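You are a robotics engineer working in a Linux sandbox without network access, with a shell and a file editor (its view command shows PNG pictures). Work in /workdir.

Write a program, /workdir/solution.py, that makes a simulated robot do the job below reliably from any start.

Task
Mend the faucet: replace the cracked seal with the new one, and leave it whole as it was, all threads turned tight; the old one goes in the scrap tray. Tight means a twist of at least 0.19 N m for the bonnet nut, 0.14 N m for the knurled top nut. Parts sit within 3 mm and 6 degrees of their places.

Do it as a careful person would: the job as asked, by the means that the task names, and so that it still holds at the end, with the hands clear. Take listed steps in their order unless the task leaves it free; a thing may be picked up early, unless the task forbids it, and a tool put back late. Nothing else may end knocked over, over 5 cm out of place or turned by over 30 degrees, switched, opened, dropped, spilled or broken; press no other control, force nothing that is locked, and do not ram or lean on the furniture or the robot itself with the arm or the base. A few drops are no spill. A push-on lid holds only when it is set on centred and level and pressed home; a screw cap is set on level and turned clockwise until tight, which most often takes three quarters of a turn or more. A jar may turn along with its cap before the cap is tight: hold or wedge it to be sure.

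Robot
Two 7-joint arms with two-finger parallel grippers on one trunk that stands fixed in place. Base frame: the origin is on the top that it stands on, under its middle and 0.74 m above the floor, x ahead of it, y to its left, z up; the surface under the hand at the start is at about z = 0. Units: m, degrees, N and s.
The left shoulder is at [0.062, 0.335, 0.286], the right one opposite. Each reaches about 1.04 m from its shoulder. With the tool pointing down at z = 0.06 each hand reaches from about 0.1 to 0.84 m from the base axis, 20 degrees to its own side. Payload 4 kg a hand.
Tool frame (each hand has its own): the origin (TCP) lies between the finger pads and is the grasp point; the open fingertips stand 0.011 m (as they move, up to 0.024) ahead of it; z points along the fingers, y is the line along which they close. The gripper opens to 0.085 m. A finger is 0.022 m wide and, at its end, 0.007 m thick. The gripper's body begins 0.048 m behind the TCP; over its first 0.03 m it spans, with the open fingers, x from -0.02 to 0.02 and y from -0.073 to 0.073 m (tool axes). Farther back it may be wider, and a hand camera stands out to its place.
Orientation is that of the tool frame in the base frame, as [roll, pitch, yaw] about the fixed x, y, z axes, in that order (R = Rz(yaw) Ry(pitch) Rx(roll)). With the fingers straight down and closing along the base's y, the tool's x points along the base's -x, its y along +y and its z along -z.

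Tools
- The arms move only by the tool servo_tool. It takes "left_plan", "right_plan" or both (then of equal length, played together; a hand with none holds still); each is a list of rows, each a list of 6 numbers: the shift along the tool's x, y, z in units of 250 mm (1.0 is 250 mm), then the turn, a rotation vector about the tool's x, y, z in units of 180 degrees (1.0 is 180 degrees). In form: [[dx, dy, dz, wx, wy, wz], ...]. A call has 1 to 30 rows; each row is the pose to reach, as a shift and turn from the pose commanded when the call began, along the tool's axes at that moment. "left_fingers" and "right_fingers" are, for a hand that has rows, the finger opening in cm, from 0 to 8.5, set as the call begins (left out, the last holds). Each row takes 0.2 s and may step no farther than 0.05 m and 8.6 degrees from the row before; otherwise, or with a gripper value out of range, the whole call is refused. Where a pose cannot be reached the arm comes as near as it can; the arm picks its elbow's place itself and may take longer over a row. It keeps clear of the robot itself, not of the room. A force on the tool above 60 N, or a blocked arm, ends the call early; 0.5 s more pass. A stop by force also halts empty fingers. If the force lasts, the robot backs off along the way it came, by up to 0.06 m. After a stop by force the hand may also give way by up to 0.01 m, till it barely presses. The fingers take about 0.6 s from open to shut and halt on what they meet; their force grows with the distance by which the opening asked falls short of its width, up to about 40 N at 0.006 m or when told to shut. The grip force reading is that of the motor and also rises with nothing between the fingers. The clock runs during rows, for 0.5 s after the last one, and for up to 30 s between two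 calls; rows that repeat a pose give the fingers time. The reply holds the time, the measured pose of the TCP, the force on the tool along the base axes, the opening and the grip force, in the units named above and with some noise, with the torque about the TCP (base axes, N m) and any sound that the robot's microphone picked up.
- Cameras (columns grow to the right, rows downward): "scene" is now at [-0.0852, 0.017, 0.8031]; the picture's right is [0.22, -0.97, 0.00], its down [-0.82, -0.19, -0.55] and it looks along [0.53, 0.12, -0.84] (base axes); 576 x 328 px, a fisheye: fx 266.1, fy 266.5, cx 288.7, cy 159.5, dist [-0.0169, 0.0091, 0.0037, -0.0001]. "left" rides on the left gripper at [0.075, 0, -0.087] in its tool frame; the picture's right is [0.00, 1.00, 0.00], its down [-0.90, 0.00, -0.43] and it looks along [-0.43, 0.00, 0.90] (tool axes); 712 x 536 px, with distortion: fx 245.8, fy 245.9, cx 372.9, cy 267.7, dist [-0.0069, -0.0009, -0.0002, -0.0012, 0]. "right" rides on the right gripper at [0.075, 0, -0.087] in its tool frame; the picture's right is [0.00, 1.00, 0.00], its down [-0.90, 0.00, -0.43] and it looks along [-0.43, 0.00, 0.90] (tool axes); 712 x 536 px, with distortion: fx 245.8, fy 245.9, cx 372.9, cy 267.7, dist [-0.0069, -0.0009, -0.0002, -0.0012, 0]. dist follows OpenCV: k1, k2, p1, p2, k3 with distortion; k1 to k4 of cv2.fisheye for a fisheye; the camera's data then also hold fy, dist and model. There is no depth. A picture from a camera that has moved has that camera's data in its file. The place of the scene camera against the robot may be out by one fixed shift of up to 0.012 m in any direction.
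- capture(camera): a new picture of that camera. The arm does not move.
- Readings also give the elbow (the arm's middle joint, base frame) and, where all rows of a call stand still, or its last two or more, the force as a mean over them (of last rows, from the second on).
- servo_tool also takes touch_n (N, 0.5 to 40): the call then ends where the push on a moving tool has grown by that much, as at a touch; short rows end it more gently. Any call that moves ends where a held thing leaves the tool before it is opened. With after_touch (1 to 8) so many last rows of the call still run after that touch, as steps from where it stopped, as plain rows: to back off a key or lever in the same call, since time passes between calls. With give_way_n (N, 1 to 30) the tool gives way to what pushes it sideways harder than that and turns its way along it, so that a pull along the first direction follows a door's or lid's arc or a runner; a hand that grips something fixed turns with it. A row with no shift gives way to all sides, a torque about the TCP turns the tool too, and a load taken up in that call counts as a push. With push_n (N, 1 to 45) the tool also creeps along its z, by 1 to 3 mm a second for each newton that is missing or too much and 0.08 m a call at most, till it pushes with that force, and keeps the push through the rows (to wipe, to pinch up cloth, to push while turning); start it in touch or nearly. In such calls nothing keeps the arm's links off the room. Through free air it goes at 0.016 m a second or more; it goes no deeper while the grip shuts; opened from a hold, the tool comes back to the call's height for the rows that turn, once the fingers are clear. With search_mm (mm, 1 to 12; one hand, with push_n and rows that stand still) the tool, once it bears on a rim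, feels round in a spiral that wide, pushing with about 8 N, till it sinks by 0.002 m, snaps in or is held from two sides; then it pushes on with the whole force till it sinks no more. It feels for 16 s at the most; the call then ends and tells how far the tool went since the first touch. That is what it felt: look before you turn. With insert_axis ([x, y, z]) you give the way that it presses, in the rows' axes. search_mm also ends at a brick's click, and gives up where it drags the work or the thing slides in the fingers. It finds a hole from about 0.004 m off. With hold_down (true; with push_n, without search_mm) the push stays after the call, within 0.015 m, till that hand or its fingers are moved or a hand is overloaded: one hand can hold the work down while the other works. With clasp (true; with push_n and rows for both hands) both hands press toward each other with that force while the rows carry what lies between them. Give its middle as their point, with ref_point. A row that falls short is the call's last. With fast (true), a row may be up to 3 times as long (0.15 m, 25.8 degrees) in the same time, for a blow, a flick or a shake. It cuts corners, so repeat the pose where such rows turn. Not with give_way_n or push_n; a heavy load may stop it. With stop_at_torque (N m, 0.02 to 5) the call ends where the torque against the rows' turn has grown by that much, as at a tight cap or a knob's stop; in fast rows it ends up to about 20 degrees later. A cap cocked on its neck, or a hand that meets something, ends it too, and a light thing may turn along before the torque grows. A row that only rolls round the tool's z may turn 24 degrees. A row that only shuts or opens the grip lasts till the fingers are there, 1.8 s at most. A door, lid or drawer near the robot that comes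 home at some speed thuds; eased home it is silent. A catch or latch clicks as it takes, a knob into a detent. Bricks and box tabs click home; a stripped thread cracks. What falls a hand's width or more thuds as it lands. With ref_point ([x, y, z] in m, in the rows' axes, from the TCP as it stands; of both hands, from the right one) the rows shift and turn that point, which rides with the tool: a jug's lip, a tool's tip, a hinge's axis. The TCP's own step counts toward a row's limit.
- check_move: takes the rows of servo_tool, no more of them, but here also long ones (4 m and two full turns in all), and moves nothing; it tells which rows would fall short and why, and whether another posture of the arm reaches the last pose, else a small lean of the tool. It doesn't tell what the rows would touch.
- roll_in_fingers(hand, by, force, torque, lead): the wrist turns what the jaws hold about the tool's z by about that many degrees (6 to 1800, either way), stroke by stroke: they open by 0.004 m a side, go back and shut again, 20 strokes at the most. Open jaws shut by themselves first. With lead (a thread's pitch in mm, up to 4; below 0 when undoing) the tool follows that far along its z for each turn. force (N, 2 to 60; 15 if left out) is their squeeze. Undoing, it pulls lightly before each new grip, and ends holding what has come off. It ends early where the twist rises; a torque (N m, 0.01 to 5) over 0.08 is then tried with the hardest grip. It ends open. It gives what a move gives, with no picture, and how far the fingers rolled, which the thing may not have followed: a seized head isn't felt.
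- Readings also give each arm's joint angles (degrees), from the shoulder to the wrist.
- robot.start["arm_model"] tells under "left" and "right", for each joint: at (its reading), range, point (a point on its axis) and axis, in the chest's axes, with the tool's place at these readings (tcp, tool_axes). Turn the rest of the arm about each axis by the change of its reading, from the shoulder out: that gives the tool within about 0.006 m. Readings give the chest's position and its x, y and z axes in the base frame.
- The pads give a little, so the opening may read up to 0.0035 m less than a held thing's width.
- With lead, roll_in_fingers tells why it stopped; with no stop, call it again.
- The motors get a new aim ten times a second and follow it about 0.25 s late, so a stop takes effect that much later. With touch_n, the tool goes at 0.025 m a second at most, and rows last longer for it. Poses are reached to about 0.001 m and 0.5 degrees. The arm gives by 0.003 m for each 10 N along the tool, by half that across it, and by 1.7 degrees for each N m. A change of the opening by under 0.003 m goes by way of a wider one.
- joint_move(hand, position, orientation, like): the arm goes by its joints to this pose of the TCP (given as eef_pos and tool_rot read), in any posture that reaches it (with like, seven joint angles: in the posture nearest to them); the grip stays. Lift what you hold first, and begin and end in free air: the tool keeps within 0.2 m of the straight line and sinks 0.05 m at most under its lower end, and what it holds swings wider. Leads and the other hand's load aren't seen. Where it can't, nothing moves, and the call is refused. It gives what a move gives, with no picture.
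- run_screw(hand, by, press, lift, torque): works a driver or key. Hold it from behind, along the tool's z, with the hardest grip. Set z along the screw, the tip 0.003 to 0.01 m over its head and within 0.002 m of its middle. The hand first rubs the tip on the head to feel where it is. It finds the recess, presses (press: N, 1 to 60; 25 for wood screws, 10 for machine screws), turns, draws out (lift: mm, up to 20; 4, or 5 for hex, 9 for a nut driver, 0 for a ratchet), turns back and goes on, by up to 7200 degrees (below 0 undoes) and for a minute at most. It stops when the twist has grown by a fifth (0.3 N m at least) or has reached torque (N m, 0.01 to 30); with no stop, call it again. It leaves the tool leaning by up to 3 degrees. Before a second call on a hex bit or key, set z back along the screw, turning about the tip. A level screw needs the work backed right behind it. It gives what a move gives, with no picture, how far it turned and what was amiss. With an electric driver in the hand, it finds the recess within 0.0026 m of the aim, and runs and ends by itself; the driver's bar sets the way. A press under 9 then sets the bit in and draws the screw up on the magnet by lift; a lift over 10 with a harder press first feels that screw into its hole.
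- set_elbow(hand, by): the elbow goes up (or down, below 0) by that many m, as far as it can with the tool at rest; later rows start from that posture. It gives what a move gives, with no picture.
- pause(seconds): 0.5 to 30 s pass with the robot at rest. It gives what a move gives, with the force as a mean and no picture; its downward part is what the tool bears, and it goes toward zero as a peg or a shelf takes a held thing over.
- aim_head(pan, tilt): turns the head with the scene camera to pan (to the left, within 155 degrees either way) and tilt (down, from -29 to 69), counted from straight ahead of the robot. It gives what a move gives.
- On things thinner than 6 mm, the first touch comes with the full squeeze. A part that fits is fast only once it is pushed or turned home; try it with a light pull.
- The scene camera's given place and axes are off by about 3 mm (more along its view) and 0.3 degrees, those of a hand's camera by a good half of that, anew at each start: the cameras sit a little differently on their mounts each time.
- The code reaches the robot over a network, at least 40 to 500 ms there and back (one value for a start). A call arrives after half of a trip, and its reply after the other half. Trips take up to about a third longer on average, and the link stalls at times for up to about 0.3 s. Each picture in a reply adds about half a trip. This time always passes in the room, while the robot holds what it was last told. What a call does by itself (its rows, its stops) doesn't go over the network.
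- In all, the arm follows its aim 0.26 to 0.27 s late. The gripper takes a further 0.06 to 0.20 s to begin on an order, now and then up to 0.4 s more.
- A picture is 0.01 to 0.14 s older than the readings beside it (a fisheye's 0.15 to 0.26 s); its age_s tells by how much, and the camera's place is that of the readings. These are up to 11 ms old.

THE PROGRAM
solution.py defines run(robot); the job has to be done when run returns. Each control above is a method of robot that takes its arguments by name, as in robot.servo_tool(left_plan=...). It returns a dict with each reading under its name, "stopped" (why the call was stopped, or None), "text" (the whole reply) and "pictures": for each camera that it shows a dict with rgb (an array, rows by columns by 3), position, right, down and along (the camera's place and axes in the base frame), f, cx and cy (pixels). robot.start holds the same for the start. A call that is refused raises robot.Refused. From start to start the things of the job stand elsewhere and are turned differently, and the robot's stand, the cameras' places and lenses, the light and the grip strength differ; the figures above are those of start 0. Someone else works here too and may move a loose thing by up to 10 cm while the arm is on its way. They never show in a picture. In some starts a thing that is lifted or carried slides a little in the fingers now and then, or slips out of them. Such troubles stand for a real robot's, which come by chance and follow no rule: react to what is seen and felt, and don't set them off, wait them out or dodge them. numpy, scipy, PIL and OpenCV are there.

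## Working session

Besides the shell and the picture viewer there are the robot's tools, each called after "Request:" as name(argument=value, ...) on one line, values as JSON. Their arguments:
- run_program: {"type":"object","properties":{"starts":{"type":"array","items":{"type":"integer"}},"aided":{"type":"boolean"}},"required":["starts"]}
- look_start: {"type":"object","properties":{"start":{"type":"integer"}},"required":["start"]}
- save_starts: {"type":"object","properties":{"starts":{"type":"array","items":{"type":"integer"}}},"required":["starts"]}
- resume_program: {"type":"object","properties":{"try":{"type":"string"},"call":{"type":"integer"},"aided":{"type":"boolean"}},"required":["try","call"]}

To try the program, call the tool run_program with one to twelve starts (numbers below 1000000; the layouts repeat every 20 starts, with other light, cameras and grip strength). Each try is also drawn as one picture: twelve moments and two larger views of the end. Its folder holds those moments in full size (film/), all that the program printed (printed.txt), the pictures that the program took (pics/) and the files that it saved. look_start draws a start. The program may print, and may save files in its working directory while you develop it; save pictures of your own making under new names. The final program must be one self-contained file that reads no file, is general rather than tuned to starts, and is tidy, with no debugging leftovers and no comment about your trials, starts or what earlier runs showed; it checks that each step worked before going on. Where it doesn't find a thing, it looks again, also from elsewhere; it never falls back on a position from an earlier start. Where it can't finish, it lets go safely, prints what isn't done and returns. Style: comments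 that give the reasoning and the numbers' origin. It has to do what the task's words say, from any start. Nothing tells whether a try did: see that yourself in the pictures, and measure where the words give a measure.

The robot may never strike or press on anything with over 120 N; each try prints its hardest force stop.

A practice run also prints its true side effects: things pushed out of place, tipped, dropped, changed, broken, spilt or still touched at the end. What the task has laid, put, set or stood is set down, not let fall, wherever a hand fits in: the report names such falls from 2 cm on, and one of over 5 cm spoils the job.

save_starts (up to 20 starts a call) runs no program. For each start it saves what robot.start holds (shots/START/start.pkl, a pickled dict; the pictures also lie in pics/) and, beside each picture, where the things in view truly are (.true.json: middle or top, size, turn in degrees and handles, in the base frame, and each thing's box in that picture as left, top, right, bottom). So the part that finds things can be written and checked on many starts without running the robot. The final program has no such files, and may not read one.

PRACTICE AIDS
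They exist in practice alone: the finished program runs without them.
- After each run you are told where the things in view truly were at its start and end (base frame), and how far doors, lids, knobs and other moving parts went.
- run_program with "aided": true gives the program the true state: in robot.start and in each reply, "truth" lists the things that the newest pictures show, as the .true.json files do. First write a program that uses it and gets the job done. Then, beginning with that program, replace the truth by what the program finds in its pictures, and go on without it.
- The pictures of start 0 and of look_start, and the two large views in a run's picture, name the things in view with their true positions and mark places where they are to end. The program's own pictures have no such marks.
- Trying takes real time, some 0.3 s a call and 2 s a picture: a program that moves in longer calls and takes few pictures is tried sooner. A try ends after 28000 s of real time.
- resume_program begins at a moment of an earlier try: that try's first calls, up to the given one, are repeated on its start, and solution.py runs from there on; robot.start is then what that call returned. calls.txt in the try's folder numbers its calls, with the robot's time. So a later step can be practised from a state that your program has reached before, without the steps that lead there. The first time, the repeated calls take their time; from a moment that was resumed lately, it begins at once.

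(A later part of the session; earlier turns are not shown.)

Request:
run_program(starts=[1,2,3,4,5,9,13,14,16,17,19,12], aided=true)

```text
start 1: the program ran to its end; ended at 54 s after 30 calls; force stops 0; side effects: none; picture: runs/012_start1/film.png
truly, at the start (base frame, m): new seal middle [0.395, -0.03, 0.005], turned 64.0 degrees; swivel spout middle [0.531, 0.11, 0.055], turned -180.0 degrees; glide ring middle [0.599, 0.11, 0.059], turned -180.0 degrees; dome trim middle [0.6, 0.11, 0.094], turned -180.0 degrees; faucet lever middle [0.6, 0.08, 0.111], turned -180.0 degrees; bonnet nut middle [0.6, 0.11, 0.079], turned -180.0 degrees; knurled top nut middle [0.6, 0.11, 0.129], turned -180.0 degrees; cracked seal middle [0.6, 0.11, 0.014], turned -180.0 degrees; scrap tray top [0.87, 0.11, 0.004], turned -180.0 degrees; faucet leaflet middle [0.684, -0.199, 0.133], turned 168.0 degrees
truly, at the end (base frame, m): new seal middle [0.395, -0.03, 0.005], turned 64.0 degrees; swivel spout middle [0.531, 0.11, 0.055], turned -180.0 degrees; glide ring middle [0.599, 0.11, 0.059], turned -180.0 degrees; dome trim middle [0.6, 0.11, 0.094], turned -180.0 degrees; faucet lever middle [0.6, 0.08, 0.111], turned -180.0 degrees; bonnet nut middle [0.6, 0.11, 0.079], turned -180.0 degrees; knurled top nut middle [0.6, 0.11, 0.129], turned -180.0 degrees; cracked seal middle [0.6, 0.11, 0.014], turned -180.0 degrees; scrap tray top [0.87, 0.11, 0.004], turned -180.0 degrees; scrap tray middle [0.87, 0.11, 0.013], turned -180.0 degrees; faucet leaflet middle [0.684, -0.199, 0.133], turned 168.0 degrees
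dict_keys([])
[high] t=18.5 p=[0.596, 0.1139, 0.3602] e=[-4.0, 3.9, 0.2] rot=[-179.9, 0.0, 90.0] F=[0.1, 0.7, 0.7] T=[-0.02, 0.0, -0.01] w=0.0851 J7=-129.3 
[v] t=21.6 p=[0.604, 0.1057, 0.1793] e=[4.0, -4.3, -0.7] rot=[179.9, 0.0, 44.9] F=[0.0, -0.1, -0.7] T=[0.01, 0.01, 0.02] w=0.0851 J7=-97.3 
[v] t=25.2 p=[0.5976, 0.1095, 0.1801] e=[-2.4, -0.5, 0.1] rot=[-179.8, -0.3, 134.9] F=[0.1, -0.1, 0.1] T=[-0.01, -0.01, -0.01] w=0.0851 J7=-175.2 
[v] t=33.9 p=[0.6, 0.1096, 0.18] e=[0.0, -0.4, 0.0] rot=[179.9, 0.1, -134.9] F=[-0.5, -0.1, 0.7] T=[-0.01, 0.0, 0.0] w=0.0851 J7=77.1 
[v] t=37.7 p=[0.6005, 0.1114, 0.18] e=[0.5, 1.4, 0.0] rot=[179.8, 0.3, -45.0] F=[0.7, -0.3, 0.0] T=[0.0, 0.01, -0.04] w=0.0851 J7=-7.4 
[a] t=41.1 p=[0.6004, 0.1091, 0.1466] e=[0.4, -0.9, -0.4] rot=[179.8, 0.2, -90.2] F=[0.1, 0.4, 0.4] T=[-0.01, -0.01, -0.01] w=0.0394 J7=33.1 
[grip] t=42.6 p=[0.5999, 0.109, 0.1466] e=[-0.2, -0.8, -0.3] rot=[179.8, 0.2, -90.2] F=[-1.6, 0.6, -0.1] T=[0.01, 0.05, 0.05] w=0.0239 J7=33.1 
[a] t=49.3 p=[0.5989, 0.1109, 0.1468] e=[-1.1, 0.9, -0.2] rot=[179.9, 0.2, -0.2] F=[0.1, 0.5, 0.1] T=[0.04, -0.03, 0.0] w=0.0399 J7=-50.9 
[grip] t=51.0 p=[0.599, 0.1102, 0.1467] e=[-0.7, -0.0, -0.3] rot=[179.8, 0.1, -0.2] F=[0.4, -1.9, -0.4] T=[-0.04, 0.01, 0.0] w=0.0241 J7=-50.9

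start 2: the program ran to its end; ended at 58 s after 30 calls; force stops 0; side effects: none; picture: runs/012_start2/film.png
truly, at the start (base frame, m): new seal middle [0.335, 0.164, 0.005], turned -7.0 degrees; swivel spout middle [0.16, 0.119, 0.055], turned 90.0 degrees; glide ring middle [0.16, 0.051, 0.059], turned 90.0 degrees; dome trim middle [0.16, 0.05, 0.094], turned 90.0 degrees; faucet lever middle [0.13, 0.05, 0.111], turned 90.0 degrees; bonnet nut middle [0.16, 0.05, 0.079], turned 90.0 degrees; knurled top nut middle [0.16, 0.05, 0.129], turned 90.0 degrees; cracked seal middle [0.16, 0.05, 0.014], turned 90.0 degrees; scrap tray top [0.16, -0.22, 0.004], turned 90.0 degrees; scrap tray middle [0.16, -0.22, 0.013], turned 90.0 degrees
truly, at the end (base frame, m): new seal middle [0.335, 0.164, 0.005], turned -7.0 degrees; swivel spout middle [0.16, 0.119, 0.055], turned 90.0 degrees; glide ring middle [0.16, 0.051, 0.059], turned 90.0 degrees; dome trim middle [0.16, 0.05, 0.094], turned 90.0 degrees; faucet lever middle [0.13, 0.05, 0.111], turned 90.0 degrees; bonnet nut middle [0.16, 0.05, 0.079], turned 90.0 degrees; knurled top nut middle [0.16, 0.05, 0.129], turned 90.0 degrees; cracked seal middle [0.16, 0.05, 0.014], turned 90.0 degrees; scrap tray top [0.16, -0.22, 0.004], turned 90.0 degrees; scrap tray middle [0.16, -0.22, 0.013], turned 90.0 degrees; faucet leaflet middle [-0.216, 0.085, 0.133], turned 77.0 degrees
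dict_keys([])
[high] t=20.5 p=[0.1601, 0.0497, 0.3604] e=[0.1, -0.3, 0.4] rot=[-179.8, 0.1, -0.1] F=[-0.1, -0.1, 0.6] T=[-0.02, 0.03, 0.01] w=0.0853 J7=-68.2 
[v] t=23.1 p=[0.1588, 0.0499, 0.1799] e=[-1.2, -0.1, -0.1] rot=[179.9, 0.2, -45.0] F=[0.0, -0.4, 0.4] T=[-0.02, -0.01, -0.03] w=0.0853 J7=-42.5 
[v] t=27.1 p=[0.1604, 0.049, 0.1792] e=[0.4, -1.0, -0.8] rot=[179.9, -0.1, 45.2] F=[-0.2, -0.1, -0.7] T=[0.02, -0.01, -0.02] w=0.0853 J7=-124.1 
[v] t=36.2 p=[0.1607, 0.0497, 0.1793] e=[0.7, -0.3, -0.7] rot=[-180.0, 0.1, 135.2] F=[-0.6, 0.1, 0.2] T=[0.02, 0.01, 0.0] w=0.0853 J7=92.9 
[v] t=40.4 p=[0.1604, 0.0504, 0.1801] e=[0.4, 0.4, 0.1] rot=[179.9, -0.1, -135.0] F=[0.0, 0.1, 0.5] T=[-0.02, -0.04, 0.0] w=0.0853 J7=28.0 
[a] t=44.4 p=[0.1602, 0.0499, 0.1473] e=[0.2, -0.1, 0.3] rot=[-179.9, -0.1, -179.8] F=[0.2, 0.3, 0.4] T=[0.0, 0.0, -0.03] w=0.0408 J7=55.8 
[grip] t=45.9 p=[0.1603, 0.0498, 0.1474] e=[0.3, -0.2, 0.3] rot=[-179.9, -0.1, -179.8] F=[-1.0, 0.3, -0.1] T=[0.04, 0.0, -0.02] w=0.0242 J7=55.8 
[a] t=53.3 p=[0.1591, 0.051, 0.1472] e=[-0.9, 1.0, 0.2] rot=[180.0, -0.1, -90.2] F=[0.6, -0.3, -0.2] T=[-0.02, -0.01, -0.01] w=0.0401 J7=-10.9 
[grip] t=55.0 p=[0.16, 0.0509, 0.1476] e=[0.2, 0.7, 0.6] rot=[-179.9, -0.1, -90.1] F=[2.8, -0.2, 0.6] T=[0.0, -0.03, -0.02] w=0.0239 J7=-10.9

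start 3: the program ran to its end; ended at 55 s after 30 calls; force stops 0; side effects: none; picture: runs/012_start3/film.png
truly, at the start (base frame, m): new seal middle [0.624, -0.03, 0.005], turned 77.0 degrees; swivel spout middle [0.581, 0.06, 0.055], turned -180.0 degrees; glide ring middle [0.649, 0.06, 0.059], turned -180.0 degrees; dome trim middle [0.65, 0.06, 0.094], turned 180.0 degrees; faucet lever middle [0.65, 0.03, 0.111], turned 180.0 degrees; bonnet nut middle [0.65, 0.06, 0.079], turned -180.0 degrees; knurled top nut middle [0.65, 0.06, 0.129], turned -180.0 degrees; cracked seal middle [0.65, 0.06, 0.014], turned 180.0 degrees; scrap tray top [0.92, 0.06, 0.004], turned -180.0 degrees; faucet leaflet middle [0.598, -0.21, 0.133], turned -177.0 degrees
truly, at the end (base frame, m): new seal middle [0.624, -0.03, 0.005], turned 77.0 degrees; swivel spout middle [0.581, 0.06, 0.055], turned -180.0 degrees; glide ring middle [0.649, 0.06, 0.059], turned -180.0 degrees; dome trim middle [0.65, 0.06, 0.094], turned -180.0 degrees; faucet lever middle [0.65, 0.03, 0.111], turned -180.0 degrees; bonnet nut middle [0.65, 0.06, 0.079], turned -180.0 degrees; knurled top nut middle [0.65, 0.06, 0.129], turned 180.0 degrees; cracked seal middle [0.65, 0.06, 0.014], turned 180.0 degrees; scrap tray top [0.92, 0.06, 0.004], turned -180.0 degrees; faucet leaflet middle [0.598, -0.21, 0.133], turned -177.0 degrees; scrap tray middle [0.92, 0.06, 0.013], turned -180.0 degrees
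dict_keys([])
[high] t=19.1 p=[0.6282, 0.075, 0.3647] e=[-1.0, 1.1, -0.9] rot=[179.8, -0.1, 93.4] F=[-0.6, 0.1, 0.2] T=[-0.06, 0.01, 0.02] w=0.0852 J7=-117.9 
       left hand out of reach, approached as far as the arm can: row 10 (row 10: joint 6 at its end (1 is at the shoulder); short by 0.029 m and 3.0 degrees)
[v] t=21.7 p=[0.6491, 0.0617, 0.1795] e=[-0.9, 1.7, -0.5] rot=[179.9, 0.1, 44.8] F=[0.1, 0.8, 0.2] T=[0.01, 0.01, -0.01] w=0.0852 J7=-73.7 
[v] t=25.5 p=[0.6493, 0.0608, 0.1795] e=[-0.7, 0.8, -0.5] rot=[180.0, 0.2, 135.1] F=[0.0, 0.1, 0.0] T=[-0.02, 0.03, 0.0] w=0.0852 J7=-156.9 
[v] t=34.5 p=[0.6503, 0.0603, 0.1806] e=[0.3, 0.3, 0.6] rot=[-179.7, 0.0, -135.1] F=[0.4, 0.2, 0.6] T=[-0.02, -0.01, -0.02] w=0.0852 J7=95.4 
[v] t=38.3 p=[0.6502, 0.0595, 0.1802] e=[0.2, -0.5, 0.2] rot=[179.7, 0.0, -45.0] F=[0.8, -0.7, 0.0] T=[0.02, -0.03, 0.01] w=0.0852 J7=10.9 
[a] t=42.0 p=[0.6505, 0.0597, 0.147] e=[0.5, -0.3, 0.0] rot=[179.8, 0.0, -90.0] F=[0.5, 0.1, 0.7] T=[-0.03, 0.02, 0.01] w=0.04 J7=51.6 
[grip] t=43.7 p=[0.6499, 0.0591, 0.1472] e=[-0.2, -0.8, 0.2] rot=[179.8, -0.1, -90.0] F=[-1.0, -1.5, 0.9] T=[-0.01, 0.01, 0.02] w=0.0241 J7=51.5 
[a] t=50.9 p=[0.6503, 0.0602, 0.1472] e=[0.3, 0.2, 0.2] rot=[-180.0, 0.0, 0.1] F=[1.1, 0.1, -0.8] T=[-0.01, 0.0, 0.01] w=0.0398 J7=-32.2 
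[grip] t=52.4 p=[0.6503, 0.0601, 0.1476] e=[0.2, 0.1, 0.6] rot=[179.9, 0.0, 0.1] F=[0.5, -0.2, -0.1] T=[-0.01, 0.0, 0.02] w=0.024 J7=-32.2

start 4: the program ran to its end; ended at 50 s after 30 calls; force stops 0; side effects: none; picture: runs/012_start4/film.png
truly, at the start (base frame, m): new seal middle [0.455, 0.11, 0.005], turned -116.0 degrees; swivel spout middle [0.531, 0.11, 0.055], turned -180.0 degrees; glide ring middle [0.599, 0.11, 0.059], turned -180.0 degrees; dome trim middle [0.6, 0.11, 0.094], turned 180.0 degrees; faucet lever middle [0.6, 0.08, 0.111], turned 180.0 degrees; bonnet nut middle [0.6, 0.11, 0.079], turned -180.0 degrees; knurled top nut middle [0.6, 0.11, 0.129], turned -180.0 degrees; cracked seal middle [0.6, 0.11, 0.014], turned 180.0 degrees; scrap tray top [0.87, 0.11, 0.004], turned -180.0 degrees; faucet leaflet middle [0.65, -0.144, 0.133], turned 162.0 degrees
truly, at the end (base frame, m): new seal middle [0.455, 0.11, 0.005], turned -116.0 degrees; swivel spout middle [0.531, 0.11, 0.055], turned -180.0 degrees; glide ring middle [0.599, 0.11, 0.059], turned -180.0 degrees; dome trim middle [0.6, 0.11, 0.094], turned 180.0 degrees; faucet lever middle [0.6, 0.08, 0.111], turned 180.0 degrees; bonnet nut middle [0.6, 0.11, 0.079], turned -180.0 degrees; knurled top nut middle [0.6, 0.11, 0.129], turned -180.0 degrees; cracked seal middle [0.6, 0.11, 0.014], turned 180.0 degrees; scrap tray top [0.87, 0.11, 0.004], turned -180.0 degrees; faucet leaflet middle [0.65, -0.144, 0.133], turned 162.0 degrees; scrap tray middle [0.87, 0.11, 0.013], turned -180.0 degrees
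dict_keys([])
[high] t=17.0 p=[0.5984, 0.1074, 0.3567] e=[-1.6, -2.6, -3.3] rot=[-179.9, -0.1, 90.2] F=[0.2, -0.7, 0.4] T=[-0.01, -0.01, 0.02] w=0.0851 J7=-119.5 
[v] t=19.2 p=[0.6033, 0.1123, 0.1821] e=[3.3, 2.3, 2.1] rot=[180.0, 0.2, 45.1] F=[-0.4, 0.3, 0.9] T=[0.0, -0.02, 0.0] w=0.0851 J7=-82.2 
[v] t=22.8 p=[0.5995, 0.1092, 0.1814] e=[-0.5, -0.8, 1.4] rot=[-179.6, 0.1, 134.9] F=[-0.2, 0.0, -0.2] T=[0.0, -0.01, 0.02] w=0.0851 J7=-162.5 
[v] t=31.4 p=[0.5996, 0.1097, 0.1798] e=[-0.4, -0.3, -0.2] rot=[-179.9, -0.2, -135.1] F=[0.5, 0.3, 0.2] T=[0.0, -0.03, 0.02] w=0.0851 J7=81.3 
[v] t=35.0 p=[0.6004, 0.1107, 0.1812] e=[0.4, 0.7, 1.2] rot=[179.8, 0.1, -44.9] F=[0.2, -0.8, -0.5] T=[0.0, 0.02, 0.0] w=0.0851 J7=-2.0 
[a] t=38.3 p=[0.5991, 0.1104, 0.1469] e=[-0.9, 0.4, -0.1] rot=[-180.0, 0.0, -89.9] F=[-0.6, -0.1, -0.2] T=[0.01, -0.02, -0.01] w=0.0398 J7=37.6 
[grip] t=39.9 p=[0.5999, 0.1103, 0.1469] e=[0.1, 0.2, -0.1] rot=[-179.8, 0.0, -89.9] F=[2.4, 0.0, 0.0] T=[0.01, -0.04, -0.01] w=0.0238 J7=37.6 
[a] t=46.3 p=[0.5989, 0.1099, 0.1465] e=[-1.1, -0.1, -0.5] rot=[179.9, 0.3, -0.2] F=[-0.3, -0.5, 0.7] T=[0.0, 0.0, -0.02] w=0.0399 J7=-43.6 
[grip] t=47.9 p=[0.5991, 0.1101, 0.147] e=[-0.6, 0.1, 0.1] rot=[179.9, 0.2, -0.2] F=[-0.5, 0.5, -1.3] T=[0.04, -0.01, -0.03] w=0.024 J7=-43.5

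start 5: the program ran to its end; ended at 54 s after 29 calls; force stops 0; side effects: none; picture: runs/012_start5/film.png
truly, at the start (base frame, m): new seal middle [0.32, 0.242, 0.005], turned 45.0 degrees; swivel spout middle [0.481, 0.11, 0.055], turned -180.0 degrees; glide ring middle [0.549, 0.11, 0.059], turned -180.0 degrees; dome trim middle [0.55, 0.11, 0.094], turned -180.0 degrees; faucet lever middle [0.55, 0.08, 0.111], turned -180.0 degrees; bonnet nut middle [0.55, 0.11, 0.079], turned -180.0 degrees; knurled top nut middle [0.55, 0.11, 0.129], turned -180.0 degrees; cracked seal middle [0.55, 0.11, 0.014], turned -180.0 degrees; scrap tray top [0.82, 0.11, 0.004], turned -180.0 degrees; faucet leaflet middle [0.651, -0.162, 0.133], turned -168.0 degrees
truly, at the end (base frame, m): new seal middle [0.32, 0.242, 0.005], turned 45.0 degrees; swivel spout middle [0.481, 0.11, 0.055], turned -180.0 degrees; glide ring middle [0.549, 0.11, 0.059], turned -180.0 degrees; dome trim middle [0.55, 0.11, 0.094], turned -180.0 degrees; faucet lever middle [0.55, 0.08, 0.111], turned -180.0 degrees; bonnet nut middle [0.55, 0.11, 0.079], turned -180.0 degrees; knurled top nut middle [0.55, 0.11, 0.129], turned -180.0 degrees; cracked seal middle [0.55, 0.11, 0.014], turned -180.0 degrees; scrap tray top [0.82, 0.11, 0.004], turned -180.0 degrees; faucet leaflet middle [0.651, -0.162, 0.133], turned -168.0 degrees; scrap tray middle [0.82, 0.11, 0.013], turned -180.0 degrees
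dict_keys([])
[high] t=12.4 p=[0.5492, 0.107, 0.3603] e=[-0.8, -3.0, 0.3] rot=[-179.7, -0.2, 90.3] F=[0.3, 1.3, -0.7] T=[0.01, 0.03, -0.03] w=0.0852 J7=-98.9 
[v] t=16.2 p=[0.5536, 0.1083, 0.1807] e=[3.6, -1.7, 0.7] rot=[180.0, -0.1, 45.3] F=[0.5, -0.7, -0.1] T=[-0.01, 0.01, -0.01] w=0.0852 J7=-53.1 
[v] t=20.6 p=[0.5496, 0.11, 0.1785] e=[-0.4, 0.0, -1.5] rot=[180.0, -0.1, 135.1] F=[-0.3, 0.1, -0.8] T=[0.01, 0.0, -0.03] w=0.0852 J7=-131.4 
[v] t=30.3 p=[0.5505, 0.11, 0.1798] e=[0.5, 0.0, -0.2] rot=[179.6, -0.1, -134.7] F=[0.0, -0.5, -0.4] T=[0.04, -0.01, 0.02] w=0.0852 J7=104.1 
[v] t=34.7 p=[0.55, 0.1095, 0.179] e=[0.0, -0.5, -1.0] rot=[179.9, -0.1, -44.9] F=[-0.1, 0.1, 0.0] T=[0.02, 0.02, 0.01] w=0.0852 J7=25.9 
[a] t=39.1 p=[0.5503, 0.1104, 0.1468] e=[0.3, 0.4, -0.2] rot=[180.0, 0.0, -89.8] F=[-0.5, -0.3, -0.3] T=[0.01, 0.01, -0.01] w=0.0394 J7=65.3 
[grip] t=41.0 p=[0.55, 0.1103, 0.1474] e=[-0.1, 0.2, 0.4] rot=[180.0, 0.0, -89.8] F=[-2.0, -0.1, 1.3] T=[-0.01, 0.03, 0.03] w=0.024 J7=65.3 
[a] t=49.2 p=[0.5504, 0.1101, 0.1459] e=[0.4, 0.1, -1.1] rot=[179.8, 0.2, 0.0] F=[-0.2, -0.6, 1.0] T=[-0.02, 0.02, 0.02] w=0.04 J7=-11.9 
[grip] t=51.1 p=[0.5499, 0.1103, 0.1463] e=[-0.2, 0.3, -0.5] rot=[-179.8, 0.2, 0.0] F=[0.6, -0.2, -0.2] T=[0.04, 0.01, -0.03] w=0.0239 J7=-12.2

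start 9: the program ran to its end; ended at 50 s after 30 calls; force stops 0; side effects: none; picture: runs/012_start9/film.png
truly, at the start (base frame, m): new seal middle [0.287, 0.17, 0.005], turned -154.0 degrees; swivel spout middle [0.381, 0.06, 0.055], turned -180.0 degrees; glide ring middle [0.449, 0.06, 0.059], turned -180.0 degrees; dome trim middle [0.45, 0.06, 0.094], turned 180.0 degrees; faucet lever middle [0.45, 0.03, 0.111], turned 180.0 degrees; bonnet nut middle [0.45, 0.06, 0.079], turned -180.0 degrees; knurled top nut middle [0.45, 0.06, 0.129], turned -180.0 degrees; cracked seal middle [0.45, 0.06, 0.014], turned 180.0 degrees; scrap tray top [0.72, 0.06, 0.004], turned -180.0 degrees; faucet leaflet middle [0.557, -0.343, 0.133], turned 176.0 degrees
truly, at the end (base frame, m): new seal middle [0.287, 0.17, 0.005], turned -154.0 degrees; swivel spout middle [0.381, 0.06, 0.055], turned -180.0 degrees; glide ring middle [0.449, 0.06, 0.059], turned -180.0 degrees; dome trim middle [0.45, 0.06, 0.094], turned -180.0 degrees; faucet lever middle [0.45, 0.03, 0.111], turned -180.0 degrees; bonnet nut middle [0.45, 0.06, 0.079], turned -180.0 degrees; knurled top nut middle [0.45, 0.06, 0.129], turned -180.0 degrees; cracked seal middle [0.45, 0.06, 0.014], turned 180.0 degrees; scrap tray top [0.72, 0.06, 0.004], turned -180.0 degrees; scrap tray middle [0.72, 0.06, 0.013], turned -180.0 degrees; faucet leaflet middle [0.557, -0.343, 0.133], turned 176.0 degrees
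dict_keys([])
[high] t=16.6 p=[0.4495, 0.0605, 0.3588] e=[-0.5, 0.5, -1.2] rot=[179.9, 0.3, 89.9] F=[0.2, 0.0, -0.6] T=[0.02, -0.04, -0.02] w=0.0852 J7=-133.0 
[v] t=18.9 p=[0.4506, 0.0615, 0.1806] e=[0.6, 1.5, 0.6] rot=[-179.8, 0.0, 45.0] F=[-0.9, 1.0, -0.8] T=[-0.02, -0.01, 0.02] w=0.0852 J7=-98.6 
[v] t=27.5 p=[0.4502, 0.0597, 0.1806] e=[0.2, -0.3, 0.6] rot=[-179.8, 0.2, 135.2] F=[-0.4, -0.5, -1.1] T=[0.02, 0.04, 0.0] w=0.0852 J7=137.6 
[v] t=31.1 p=[0.4497, 0.0596, 0.1803] e=[-0.3, -0.4, 0.3] rot=[-179.9, 0.1, -134.9] F=[0.6, 0.5, -0.4] T=[0.0, 0.02, -0.03] w=0.0852 J7=55.3 
[v] t=35.5 p=[0.4502, 0.0592, 0.1797] e=[0.2, -0.8, -0.3] rot=[179.9, 0.2, -45.0] F=[-0.4, 0.3, -0.4] T=[-0.02, -0.01, 0.0] w=0.0852 J7=-21.9 
[a] t=38.8 p=[0.4492, 0.0585, 0.1462] e=[-0.8, -1.5, -0.8] rot=[-179.9, 0.0, -90.1] F=[0.4, -0.4, -1.6] T=[-0.02, -0.05, -0.03] w=0.0406 J7=14.1 
[grip] t=40.3 p=[0.4498, 0.0583, 0.1464] e=[-0.0, -1.4, -0.4] rot=[-179.8, 0.0, -90.1] F=[3.2, -0.9, 0.1] T=[-0.02, -0.08, 0.0] w=0.0242 J7=14.1 
[a] t=46.8 p=[0.4503, 0.0597, 0.1475] e=[0.3, -0.3, 0.5] rot=[-179.9, 0.1, 0.1] F=[0.1, 0.5, -0.3] T=[0.0, -0.01, 0.03] w=0.0401 J7=-62.1 
[grip] t=48.2 p=[0.4502, 0.0599, 0.1483] e=[0.1, -0.0, 1.2] rot=[-179.9, 0.1, 0.1] F=[-0.9, -0.4, 0.2] T=[-0.01, 0.04, -0.02] w=0.0239 J7=-62.1

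start 13: the program ran to its end; ended at 54 s after 30 calls; force stops 0; side effects: none; picture: runs/012_start13/film.png
truly, at the start (base frame, m): new seal middle [0.368, 0.034, 0.005], turned 13.0 degrees; swivel spout middle [0.581, 0.06, 0.055], turned -180.0 degrees; glide ring middle [0.649, 0.06, 0.059], turned -180.0 degrees; dome trim middle [0.65, 0.06, 0.094], turned -180.0 degrees; faucet lever middle [0.65, 0.03, 0.111], turned -180.0 degrees; bonnet nut middle [0.65, 0.06, 0.079], turned -180.0 degrees; knurled top nut middle [0.65, 0.06, 0.129], turned -180.0 degrees; cracked seal middle [0.65, 0.06, 0.014], turned -180.0 degrees; scrap tray top [0.92, 0.06, 0.004], turned -180.0 degrees; faucet leaflet middle [0.568, -0.172, 0.133], turned -171.0 degrees
truly, at the end (base frame, m): new seal middle [0.368, 0.034, 0.005], turned 13.0 degrees; swivel spout middle [0.581, 0.06, 0.055], turned -180.0 degrees; glide ring middle [0.649, 0.06, 0.059], turned -180.0 degrees; dome trim middle [0.65, 0.06, 0.094], turned -180.0 degrees; faucet lever middle [0.65, 0.03, 0.111], turned -180.0 degrees; bonnet nut middle [0.65, 0.06, 0.079], turned -180.0 degrees; knurled top nut middle [0.65, 0.06, 0.129], turned -180.0 degrees; cracked seal middle [0.65, 0.06, 0.014], turned -180.0 degrees; scrap tray top [0.92, 0.06, 0.004], turned -180.0 degrees; faucet leaflet middle [0.568, -0.172, 0.133], turned -171.0 degrees; scrap tray middle [0.92, 0.06, 0.013], turned -180.0 degrees
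dict_keys([])
[high] t=18.3 p=[0.629, 0.0782, 0.3635] e=[0.5, -0.5, -0.1] rot=[-179.8, 0.2, 93.2] F=[0.2, 0.2, -0.3] T=[-0.06, 0.03, 0.01] w=0.0852 J7=-120.2 
       left hand out of reach, approached as far as the arm can: row 10 (row 10: joint 6 at its end (1 is at the shoulder); short by 0.028 m and 3.0 degrees)
[v] t=20.9 p=[0.6503, 0.0601, 0.1802] e=[0.3, 0.1, 0.2] rot=[-180.0, 0.3, 44.9] F=[-0.2, -0.1, -0.3] T=[-0.02, -0.01, 0.01] w=0.0852 J7=-87.1 
[v] t=24.7 p=[0.6495, 0.0595, 0.1797] e=[-0.5, -0.5, -0.3] rot=[179.9, -0.2, 135.2] F=[-0.9, 1.1, -0.6] T=[0.01, 0.03, 0.0] w=0.0852 J7=-173.0 
[v] t=33.6 p=[0.6492, 0.0595, 0.1799] e=[-0.8, -0.5, -0.1] rot=[-179.8, 0.0, -134.7] F=[-0.4, -0.3, -0.1] T=[0.02, 0.01, 0.01] w=0.0852 J7=85.9 
[v] t=37.5 p=[0.6501, 0.0597, 0.1804] e=[0.1, -0.3, 0.4] rot=[-179.8, -0.2, -44.9] F=[0.2, 0.0, 0.3] T=[0.01, 0.03, 0.02] w=0.0852 J7=-1.1 
[a] t=41.1 p=[0.65, 0.06, 0.1471] e=[0.0, 0.0, 0.1] rot=[-179.9, 0.1, -89.9] F=[0.3, 0.5, -0.8] T=[0.02, 0.05, 0.03] w=0.0403 J7=41.0 
[grip] t=42.8 p=[0.65, 0.06, 0.1473] e=[-0.0, -0.0, 0.3] rot=[-180.0, 0.1, -89.9] F=[-0.1, 0.5, 0.8] T=[0.02, 0.0, 0.04] w=0.024 J7=41.0 
[a] t=49.8 p=[0.6502, 0.0597, 0.1469] e=[0.2, -0.3, -0.1] rot=[179.8, 0.3, -0.2] F=[0.1, 0.5, -0.2] T=[-0.04, 0.01, 0.02] w=0.0401 J7=-45.1 
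[grip] t=51.3 p=[0.6501, 0.06, 0.1468] e=[0.1, 0.1, -0.2] rot=[180.0, 0.3, -0.2] F=[-0.4, 1.6, 1.1] T=[0.05, 0.03, 0.01] w=0.024 J7=-45.1

start 14: the program ran to its end; ended at 51 s after 30 calls; force stops 0; side effects: none; picture: runs/012_start14/film.png
truly, at the start (base frame, m): new seal middle [0.571, 0.309, 0.005], turned -97.0 degrees; swivel spout middle [0.481, 0.11, 0.055], turned -180.0 degrees; glide ring middle [0.549, 0.11, 0.059], turned -180.0 degrees; dome trim middle [0.55, 0.11, 0.094], turned -180.0 degrees; faucet lever middle [0.55, 0.08, 0.111], turned -180.0 degrees; bonnet nut middle [0.55, 0.11, 0.079], turned -180.0 degrees; knurled top nut middle [0.55, 0.11, 0.129], turned -180.0 degrees; cracked seal middle [0.55, 0.11, 0.014], turned -180.0 degrees; scrap tray top [0.82, 0.11, 0.004], turned -180.0 degrees; faucet leaflet middle [0.552, -0.257, 0.133], turned -165.0 degrees
truly, at the end (base frame, m): new seal middle [0.571, 0.309, 0.005], turned -97.0 degrees; swivel spout middle [0.481, 0.11, 0.055], turned -180.0 degrees; glide ring middle [0.549, 0.11, 0.059], turned -180.0 degrees; dome trim middle [0.55, 0.11, 0.094], turned -180.0 degrees; faucet lever middle [0.55, 0.08, 0.111], turned -180.0 degrees; bonnet nut middle [0.55, 0.11, 0.079], turned -180.0 degrees; knurled top nut middle [0.55, 0.11, 0.129], turned -180.0 degrees; cracked seal middle [0.55, 0.11, 0.014], turned -180.0 degrees; scrap tray top [0.82, 0.11, 0.004], turned -180.0 degrees; scrap tray middle [0.82, 0.11, 0.013], turned -180.0 degrees; faucet leaflet middle [0.552, -0.257, 0.133], turned -165.0 degrees
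dict_keys([])
[high] t=16.8 p=[0.5498, 0.1104, 0.3595] e=[-0.2, 0.4, -0.5] rot=[-179.8, 0.1, 90.1] F=[-0.2, -0.3, -0.3] T=[0.0, -0.03, 0.01] w=0.0854 J7=-137.9 
[v] t=19.1 p=[0.5506, 0.1101, 0.1805] e=[0.6, 0.1, 0.5] rot=[-179.7, 0.0, 45.2] F=[0.7, 0.6, 0.6] T=[-0.03, -0.04, -0.01] w=0.0854 J7=-107.0 
[v] t=27.9 p=[0.5497, 0.1102, 0.1801] e=[-0.3, 0.2, 0.1] rot=[180.0, 0.1, 135.0] F=[-0.6, -0.4, -0.8] T=[-0.04, 0.0, 0.03] w=0.0854 J7=154.4 
[v] t=31.7 p=[0.5496, 0.1107, 0.18] e=[-0.4, 0.7, 0.0] rot=[-180.0, 0.2, -135.0] F=[0.7, -0.9, -0.3] T=[0.01, -0.01, -0.01] w=0.0854 J7=68.4 
[v] t=35.4 p=[0.5496, 0.1108, 0.1799] e=[-0.4, 0.8, -0.1] rot=[-179.8, 0.0, -44.9] F=[0.3, -0.3, -0.6] T=[-0.03, -0.03, 0.0] w=0.0854 J7=-14.6 
[a] t=38.8 p=[0.55, 0.1095, 0.1465] e=[0.0, -0.5, -0.5] rot=[-179.8, 0.0, -89.8] F=[0.7, 0.1, 1.1] T=[-0.02, 0.01, 0.01] w=0.0408 J7=24.4 
[grip] t=40.5 p=[0.5499, 0.1095, 0.1464] e=[-0.1, -0.4, -0.5] rot=[-179.9, 0.0, -89.8] F=[-0.2, 0.9, -0.1] T=[0.0, 0.01, -0.01] w=0.0237 J7=24.4 
[a] t=47.4 p=[0.5494, 0.1097, 0.1471] e=[-0.6, -0.3, 0.1] rot=[-180.0, 0.3, -0.3] F=[-0.3, 0.2, 0.2] T=[0.05, -0.01, -0.01] w=0.0397 J7=-55.4 
[grip] t=49.1 p=[0.5495, 0.1101, 0.1472] e=[-0.4, 0.2, 0.2] rot=[-180.0, 0.3, -0.3] F=[-1.2, 0.3, 1.3] T=[0.0, 0.0, 0.02] w=0.0239 J7=-55.4

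start 16: the program ran to its end; ended at 51 s after 30 calls; force stops 0; side effects: none; picture: runs/012_start16/film.png
truly, at the start (base frame, m): new seal middle [0.449, 0.231, 0.005], turned 141.0 degrees; swivel spout middle [0.581, 0.11, 0.055], turned -180.0 degrees; glide ring middle [0.649, 0.11, 0.059], turned -180.0 degrees; dome trim middle [0.65, 0.11, 0.094], turned 180.0 degrees; faucet lever middle [0.65, 0.08, 0.111], turned 180.0 degrees; bonnet nut middle [0.65, 0.11, 0.079], turned -180.0 degrees; knurled top nut middle [0.65, 0.11, 0.129], turned -180.0 degrees; cracked seal middle [0.65, 0.11, 0.014], turned 180.0 degrees; scrap tray top [0.92, 0.11, 0.004], turned -180.0 degrees; faucet leaflet middle [0.54, -0.163, 0.133], turned -179.0 degrees
truly, at the end (base frame, m): new seal middle [0.449, 0.231, 0.005], turned 141.0 degrees; swivel spout middle [0.581, 0.11, 0.055], turned -180.0 degrees; glide ring middle [0.649, 0.11, 0.059], turned -180.0 degrees; dome trim middle [0.65, 0.11, 0.094], turned 180.0 degrees; faucet lever middle [0.65, 0.08, 0.111], turned 180.0 degrees; bonnet nut middle [0.65, 0.11, 0.079], turned 180.0 degrees; knurled top nut middle [0.65, 0.11, 0.129], turned -180.0 degrees; cracked seal middle [0.65, 0.11, 0.014], turned 180.0 degrees; scrap tray top [0.92, 0.11, 0.004], turned -180.0 degrees; faucet leaflet middle [0.54, -0.163, 0.133], turned -179.0 degrees; scrap tray middle [0.92, 0.11, 0.013], turned -180.0 degrees
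dict_keys([])
[high] t=18.0 p=[0.6456, 0.1124, 0.3618] e=[0.2, -0.2, 0.7] rot=[180.0, 0.0, 90.6] F=[0.0, 0.6, -0.1] T=[0.03, 0.01, 0.0] w=0.0852 J7=-110.6 
       left hand out of reach, approached as far as the arm can: row 9 (row 9: joint 6 at its end (1 is at the shoulder); short by 0.006 m and 1.0 degrees)
[v] t=20.4 p=[0.65, 0.1107, 0.1798] e=[0.0, 0.7, -0.2] rot=[180.0, -0.2, 45.0] F=[-0.2, -0.1, 1.0] T=[0.0, 0.01, 0.0] w=0.0852 J7=-66.9 
[v] t=24.0 p=[0.6495, 0.1104, 0.1779] e=[-0.5, 0.4, -2.1] rot=[-180.0, 0.0, 135.1] F=[0.0, 0.3, 0.2] T=[0.0, -0.01, 0.01] w=0.0852 J7=-149.2 
[v] t=32.5 p=[0.6498, 0.11, 0.1793] e=[-0.2, 0.0, -0.7] rot=[180.0, -0.1, -135.0] F=[0.4, -0.2, 0.2] T=[0.02, -0.01, 0.01] w=0.0852 J7=98.4 
[v] t=36.1 p=[0.6496, 0.1106, 0.1792] e=[-0.4, 0.6, -0.8] rot=[179.8, 0.0, -45.1] F=[0.1, 0.0, 0.1] T=[0.0, 0.05, 0.0] w=0.0852 J7=15.5 
[a] t=39.4 p=[0.6497, 0.1116, 0.1463] e=[-0.3, 1.6, -0.7] rot=[-180.0, 0.1, -90.0] F=[-0.2, 0.1, -0.1] T=[-0.02, 0.01, -0.03] w=0.04 J7=55.3 
[grip] t=41.0 p=[0.65, 0.1117, 0.1474] e=[0.1, 1.3, 0.6] rot=[-180.0, 0.1, -90.0] F=[1.5, -0.6, 0.2] T=[0.01, 0.0, -0.02] w=0.0241 J7=55.4 
[a] t=47.7 p=[0.6499, 0.1091, 0.1466] e=[-0.1, -0.9, -0.4] rot=[179.8, 0.2, 0.3] F=[0.7, 0.3, 0.6] T=[0.04, 0.03, 0.0] w=0.0394 J7=-26.2 
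[grip] t=49.2 p=[0.65, 0.11, 0.147] e=[0.0, 0.2, 0.1] rot=[-180.0, 0.2, 0.3] F=[0.1, 3.0, 1.0] T=[0.03, 0.04, 0.0] w=0.0242 J7=-26.2

start 17: the program ran to its end; ended at 57 s after 30 calls; force stops 0; side effects: none; picture: runs/012_start17/film.png
truly, at the start (base frame, m): new seal middle [0.297, 0.125, 0.005], turned -107.0 degrees; swivel spout middle [0.381, 0.06, 0.055], turned -180.0 degrees; glide ring middle [0.449, 0.06, 0.059], turned -180.0 degrees; dome trim middle [0.45, 0.06, 0.094], turned 180.0 degrees; faucet lever middle [0.45, 0.03, 0.111], turned 180.0 degrees; bonnet nut middle [0.45, 0.06, 0.079], turned -180.0 degrees; knurled top nut middle [0.45, 0.06, 0.129], turned -180.0 degrees; cracked seal middle [0.45, 0.06, 0.014], turned 180.0 degrees; scrap tray top [0.72, 0.06, 0.004], turned -180.0 degrees; faucet leaflet middle [0.543, -0.176, 0.133], turned -174.0 degrees
truly, at the end (base frame, m): new seal middle [0.297, 0.125, 0.005], turned -107.0 degrees; swivel spout middle [0.381, 0.06, 0.055], turned -180.0 degrees; glide ring middle [0.449, 0.06, 0.059], turned -180.0 degrees; dome trim middle [0.45, 0.06, 0.094], turned -180.0 degrees; faucet lever middle [0.45, 0.03, 0.111], turned 180.0 degrees; bonnet nut middle [0.45, 0.06, 0.079], turned -180.0 degrees; knurled top nut middle [0.45, 0.06, 0.129], turned 180.0 degrees; cracked seal middle [0.45, 0.06, 0.014], turned 180.0 degrees; scrap tray top [0.72, 0.06, 0.004], turned -180.0 degrees; faucet leaflet middle [0.543, -0.176, 0.133], turned -174.0 degrees; scrap tray middle [0.72, 0.06, 0.013], turned -180.0 degrees
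dict_keys([])
[high] t=18.6 p=[0.4505, 0.0606, 0.3614] e=[0.5, 0.6, 1.4] rot=[179.9, 0.0, 90.1] F=[0.1, 0.0, -0.7] T=[0.0, -0.04, -0.02] w=0.0853 J7=-151.1 
[v] t=21.4 p=[0.4499, 0.0582, 0.1792] e=[-0.1, -1.8, -0.8] rot=[-179.9, -0.2, 45.1] F=[0.5, 0.7, -0.5] T=[0.03, 0.0, 0.02] w=0.0853 J7=-122.4 
[v] t=30.7 p=[0.4495, 0.0609, 0.1809] e=[-0.5, 0.9, 0.9] rot=[-179.9, 0.1, 135.0] F=[-0.5, 1.0, 0.1] T=[-0.02, -0.01, 0.0] w=0.0853 J7=135.3 
[v] t=34.9 p=[0.4497, 0.0602, 0.1797] e=[-0.3, 0.2, -0.3] rot=[179.9, 0.3, -135.2] F=[-0.4, -0.1, 0.3] T=[-0.03, 0.01, 0.01] w=0.0853 J7=52.0 
[v] t=39.1 p=[0.4499, 0.0609, 0.1803] e=[-0.1, 0.9, 0.3] rot=[180.0, 0.1, -45.2] F=[1.1, 0.4, 0.4] T=[0.03, 0.03, -0.04] w=0.0853 J7=-26.9 
[a] t=43.2 p=[0.4495, 0.0608, 0.1481] e=[-0.5, 0.8, 1.1] rot=[-179.9, -0.1, -89.9] F=[-0.9, -0.1, 0.2] T=[0.02, 0.0, 0.0] w=0.0403 J7=9.4 
[grip] t=45.0 p=[0.4498, 0.0608, 0.1485] e=[-0.1, 0.6, 1.3] rot=[-179.8, -0.1, -89.9] F=[0.4, -0.1, -0.1] T=[-0.02, -0.01, 0.0] w=0.0239 J7=9.4 
[a] t=52.7 p=[0.4509, 0.0594, 0.1467] e=[0.9, -0.6, -0.3] rot=[-180.0, 0.2, 0.0] F=[0.1, -0.4, -0.2] T=[0.01, -0.01, 0.01] w=0.0401 J7=-72.7 
[grip] t=54.3 p=[0.4509, 0.0599, 0.1467] e=[0.7, 0.0, -0.2] rot=[-179.9, 0.2, 0.0] F=[-0.3, 2.3, 0.5] T=[0.06, -0.01, -0.06] w=0.024 J7=-72.7

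start 19: the program ran to its end; ended at 53 s after 30 calls; force stops 0; side effects: none; picture: runs/012_start19/film.png
truly, at the start (base frame, m): new seal middle [0.408, 0.052, 0.005], turned 139.0 degrees; swivel spout middle [0.481, 0.06, 0.055], turned -180.0 degrees; glide ring middle [0.549, 0.06, 0.059], turned -180.0 degrees; dome trim middle [0.55, 0.06, 0.094], turned 180.0 degrees; faucet lever middle [0.55, 0.03, 0.111], turned 180.0 degrees; bonnet nut middle [0.55, 0.06, 0.079], turned -180.0 degrees; knurled top nut middle [0.55, 0.06, 0.129], turned -180.0 degrees; cracked seal middle [0.55, 0.06, 0.014], turned 180.0 degrees; scrap tray top [0.82, 0.06, 0.004], turned -180.0 degrees; faucet leaflet middle [0.491, -0.194, 0.133], turned 159.0 degrees
truly, at the end (base frame, m): new seal middle [0.408, 0.052, 0.005], turned 139.0 degrees; swivel spout middle [0.481, 0.06, 0.055], turned -180.0 degrees; glide ring middle [0.549, 0.06, 0.059], turned -180.0 degrees; dome trim middle [0.55, 0.06, 0.094], turned -180.0 degrees; faucet lever middle [0.55, 0.03, 0.111], turned 180.0 degrees; bonnet nut middle [0.55, 0.06, 0.079], turned -180.0 degrees; knurled top nut middle [0.55, 0.06, 0.129], turned 180.0 degrees; cracked seal middle [0.55, 0.06, 0.014], turned 180.0 degrees; scrap tray top [0.82, 0.06, 0.004], turned -180.0 degrees; faucet leaflet middle [0.491, -0.194, 0.133], turned 159.0 degrees; scrap tray middle [0.82, 0.06, 0.013], turned -180.0 degrees
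dict_keys([])
[high] t=17.2 p=[0.5495, 0.0602, 0.3598] e=[-0.5, 0.2, -0.2] rot=[-179.7, -0.2, 90.1] F=[0.9, 0.3, 0.3] T=[-0.02, 0.03, 0.0] w=0.0853 J7=-92.1 
[v] t=19.7 p=[0.55, 0.0591, 0.1795] e=[0.0, -0.9, -0.5] rot=[179.6, -0.1, 44.9] F=[0.1, -0.5, 0.4] T=[0.0, -0.05, 0.02] w=0.0853 J7=-37.7 
[v] t=23.6 p=[0.5508, 0.0596, 0.1808] e=[0.8, -0.4, 0.8] rot=[179.8, 0.0, 135.0] F=[0.0, 0.5, -0.3] T=[0.02, -0.01, 0.02] w=0.0853 J7=-123.1 
[v] t=32.5 p=[0.5504, 0.0595, 0.1805] e=[0.4, -0.5, 0.5] rot=[-179.9, -0.1, -134.9] F=[-0.6, 0.6, -0.4] T=[0.02, 0.02, 0.0] w=0.0853 J7=125.9 
[v] t=36.4 p=[0.5499, 0.0606, 0.1802] e=[-0.1, 0.6, 0.2] rot=[179.8, -0.1, -45.0] F=[-0.2, -0.4, 0.0] T=[-0.02, -0.01, 0.01] w=0.0853 J7=45.8 
[a] t=40.0 p=[0.5497, 0.0597, 0.147] e=[-0.3, -0.3, 0.0] rot=[179.7, 0.0, -90.0] F=[0.4, 0.3, 0.1] T=[0.02, 0.03, -0.01] w=0.0408 J7=87.5 
[grip] t=41.7 p=[0.55, 0.0597, 0.1471] e=[0.1, -0.2, 0.1] rot=[179.8, 0.0, -90.0] F=[2.7, -0.3, 0.0] T=[-0.02, 0.03, -0.02] w=0.0238 J7=87.6 
[a] t=48.7 p=[0.5501, 0.06, 0.1468] e=[0.1, 0.0, -0.2] rot=[179.9, 0.0, -0.1] F=[-0.7, -0.1, -0.1] T=[0.01, -0.02, 0.0] w=0.0401 J7=5.7 
[grip] t=50.4 p=[0.5503, 0.0601, 0.147] e=[0.3, 0.1, 0.0] rot=[179.9, 0.0, -0.1] F=[-0.4, -0.5, -0.3] T=[-0.01, 0.02, 0.01] w=0.0239 J7=5.7

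start 12: the program ran to its end; ended at 60 s after 30 calls; force stops 0; side effects: none; picture: runs/012_start12/film.png
truly, at the start (base frame, m): new seal middle [0.5, -0.125, 0.005], turned 7.0 degrees; swivel spout middle [0.481, 0.06, 0.055], turned -180.0 degrees; glide ring middle [0.549, 0.06, 0.059], turned -180.0 degrees; dome trim middle [0.55, 0.06, 0.094], turned 180.0 degrees; faucet lever middle [0.55, 0.03, 0.111], turned 180.0 degrees; bonnet nut middle [0.55, 0.06, 0.079], turned -180.0 degrees; knurled top nut middle [0.55, 0.06, 0.129], turned -180.0 degrees; cracked seal middle [0.55, 0.06, 0.014], turned 180.0 degrees; scrap tray top [0.82, 0.06, 0.004], turned -180.0 degrees; faucet leaflet middle [0.625, -0.307, 0.133], turned -171.0 degrees
truly, at the end (base frame, m): new seal middle [0.5, -0.125, 0.005], turned 7.0 degrees; swivel spout middle [0.481, 0.06, 0.055], turned -180.0 degrees; glide ring middle [0.549, 0.06, 0.059], turned -180.0 degrees; dome trim middle [0.55, 0.06, 0.094], turned 180.0 degrees; faucet lever middle [0.55, 0.03, 0.111], turned -180.0 degrees; bonnet nut middle [0.55, 0.06, 0.079], turned -180.0 degrees; knurled top nut middle [0.55, 0.06, 0.129], turned 180.0 degrees; cracked seal middle [0.55, 0.06, 0.014], turned 180.0 degrees; scrap tray top [0.82, 0.06, 0.004], turned -180.0 degrees; scrap tray middle [0.82, 0.06, 0.013], turned -180.0 degrees; faucet leaflet middle [0.625, -0.307, 0.133], turned -171.0 degrees
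dict_keys([])
[high] t=19.4 p=[0.5491, 0.0591, 0.36] e=[-0.9, -0.9, 0.0] rot=[179.9, 0.1, 90.0] F=[0.5, 0.2, 0.8] T=[0.0, 0.03, -0.02] w=0.0851 J7=-132.5 
[v] t=23.1 p=[0.5499, 0.0617, 0.1795] e=[-0.1, 1.7, -0.5] rot=[-179.7, 0.0, 45.1] F=[-0.1, 0.4, -0.7] T=[-0.02, 0.01, 0.0] w=0.0851 J7=-99.0 
[v] t=32.8 p=[0.5499, 0.0588, 0.1795] e=[-0.1, -1.2, -0.5] rot=[-179.9, 0.0, 135.1] F=[0.6, -0.1, 0.4] T=[0.04, 0.0, 0.03] w=0.0851 J7=153.3 
[v] t=37.1 p=[0.5499, 0.0596, 0.1802] e=[-0.1, -0.4, 0.2] rot=[179.9, 0.3, -135.0] F=[-0.1, 0.0, -0.7] T=[0.01, -0.02, 0.01] w=0.0851 J7=66.9 
[v] t=41.4 p=[0.5503, 0.0593, 0.1805] e=[0.3, -0.7, 0.5] rot=[179.9, 0.1, -45.0] F=[0.7, 0.1, 0.1] T=[0.01, 0.0, -0.03] w=0.0851 J7=-17.5 
[a] t=45.6 p=[0.5502, 0.0594, 0.1478] e=[0.2, -0.6, 0.8] rot=[180.0, 0.0, -90.0] F=[-0.2, -0.5, 0.2] T=[0.01, 0.02, -0.03] w=0.0402 J7=22.8 
[grip] t=47.5 p=[0.55, 0.0594, 0.1482] e=[-0.0, -0.5, 1.0] rot=[180.0, -0.1, -90.0] F=[-1.0, -0.1, 1.0] T=[0.0, 0.01, 0.01] w=0.0244 J7=22.8 
[a] t=55.5 p=[0.5502, 0.06, 0.1473] e=[0.2, 0.0, 0.3] rot=[180.0, 0.0, 0.1] F=[0.2, 0.0, 0.0] T=[0.01, -0.01, -0.02] w=0.0399 J7=-60.2 
[grip] t=57.3 p=[0.5502, 0.06, 0.1477] e=[0.2, 0.0, 0.6] rot=[180.0, 0.0, 0.1] F=[0.5, -0.5, 0.1] T=[0.04, 0.01, -0.02] w=0.0241 J7=-60.2
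```

```bash
ls -la --time-style=full-iso /workdir/runs/*/printed.txt | tail -13
```

```text
-rw-r--r-- 1 agent agent 7408 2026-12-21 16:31:13.995139825 +0000 /workdir/runs/011_start0/printed.txt
-rw-r--r-- 1 agent agent 1284 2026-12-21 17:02:03.897362752 +0000 /workdir/runs/012_start1/printed.txt
-rw-r--r-- 1 agent agent 1279 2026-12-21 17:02:37.449363908 +0000 /workdir/runs/012_start12/printed.txt
-rw-r--r-- 1 agent agent 1442 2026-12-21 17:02:04.269362765 +0000 /workdir/runs/012_start13/printed.txt
-rw-r--r-- 1 agent agent 1300 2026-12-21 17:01:31.021452660 +0000 /workdir/runs/012_start14/printed.txt
-rw-r--r-- 1 agent agent 1423 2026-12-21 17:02:30.821363680 +0000 /workdir/runs/012_start16/printed.txt
-rw-r--r-- 1 agent agent 1294 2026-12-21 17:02:33.529363773 +0000 /workdir/runs/012_start17/printed.txt
-rw-r--r-- 1 agent agent 1284 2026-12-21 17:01:34.625361743 +0000 /workdir/runs/012_start19/printed.txt
-rw-r--r-- 1 agent agent 1302 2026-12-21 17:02:31.341363698 +0000 /workdir/runs/012_start2/printed.txt
-rw-r--r-- 1 agent agent 1440 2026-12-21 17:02:03.997362755 +0000 /workdir/runs/012_start3/printed.txt
-rw-r--r-- 1 agent agent 1297 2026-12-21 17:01:34.641361744 +0000 /workdir/runs/012_start4/printed.txt
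-rw-r--r-- 1 agent agent 1290 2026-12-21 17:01:34.209361729 +0000 /workdir/runs/012_start5/printed.txt
-rw-r--r-- 1 agent agent 1305 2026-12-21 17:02:10.017362963 +0000 /workdir/runs/012_start9/printed.txt
```

```bash
cd /workdir; cat > dev/data.py <<'E'
import pickle, cv2, numpy as np, glob
from PIL import Image, ImageDraw
def load(run):
    D=pickle.load(open(sorted(glob.glob(f'/workdir/runs/{run}/data.pkl'))[0],'rb'))
    for d in D:
        c=d['cam']; c['rgb']=cv2.imdecode(np.frombuffer(c['rgb'],np.uint8),1)
        for k in ('position','right','down','along','dist'): c[k]=np.array(c[k],float)
        d['T']={}
        for t in d.get('truth') or []: d['T'].setdefault(t['name'],{}).update(t)
    return D
def sheet(ims,cols,labels=None,out='/workdir/pics/m.png'):
    w=max(i.shape[1] for i in ims); h=max(i.shape[0] for i in ims)
    S=Image.new('RGB',(w*cols,h*((len(ims)+cols-1)//cols)))
    for k,a in enumerate(ims):
        a=Image.fromarray(np.ascontiguousarray(a))
        if labels: ImageDraw.Draw(a).text((3,3),str(labels[k]),fill=(255,255,0))
        S.paste(a,((k%cols)*w,(k//cols)*h))
    S.save(out)
E
cd dev; python3 - <<'E'
from data import *
D=load('012_start3')
print([d['tag'] for d in D]); print({k:v for k,v in D[0]['cam'].items() if k!='rgb'})
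sheet([d['cam']['rgb'][::-1,::-1] if d['tag']!='scene' else d['cam']['rgb'] for d in D[:6]],3,[d['tag'] for d in D])
E
ls /workdir/runs/012_start3 /workdir/runs/012_start3/pics
```

```text
['scene', 'home', 'high', 'v45', 'v135', 'v225', 'v315', 'g270', 'g0']
{'position': array([-9.260e-02, -1.000e-04,  7.943e-01]), 'right': array([-0.0024, -1.    ,  0.    ]), 'down': array([-0.8977,  0.0022, -0.4407]), 'along': array([ 0.4407, -0.0011, -0.8977]), 'f': 266.1, 'cx': 288.7, 'cy': 159.5, 'fy': 266.5, 'dist': array([-0.0169,  0.0091,  0.0037, -0.0001]), 'model': 'fisheye', 'age_s': 0.229}
/workdir/runs/012_start3:
calls.txt
data.pkl
film
film.png
pics
printed.txt
solution.py

/workdir/runs/012_start3/pics:
000_left.json
000_left.png
000_right.json
000_right.png
000_scene.json
000_scene.png
007_scene.json
007_scene.png
008_left.json
008_left.png
010_left.json
010_left.png
013_left.json
013_left.png
015_left.json
015_left.png
019_left.json
019_left.png
022_left.json
022_left.png
027_left.json
027_left.png
034_left.json
034_left.png
```

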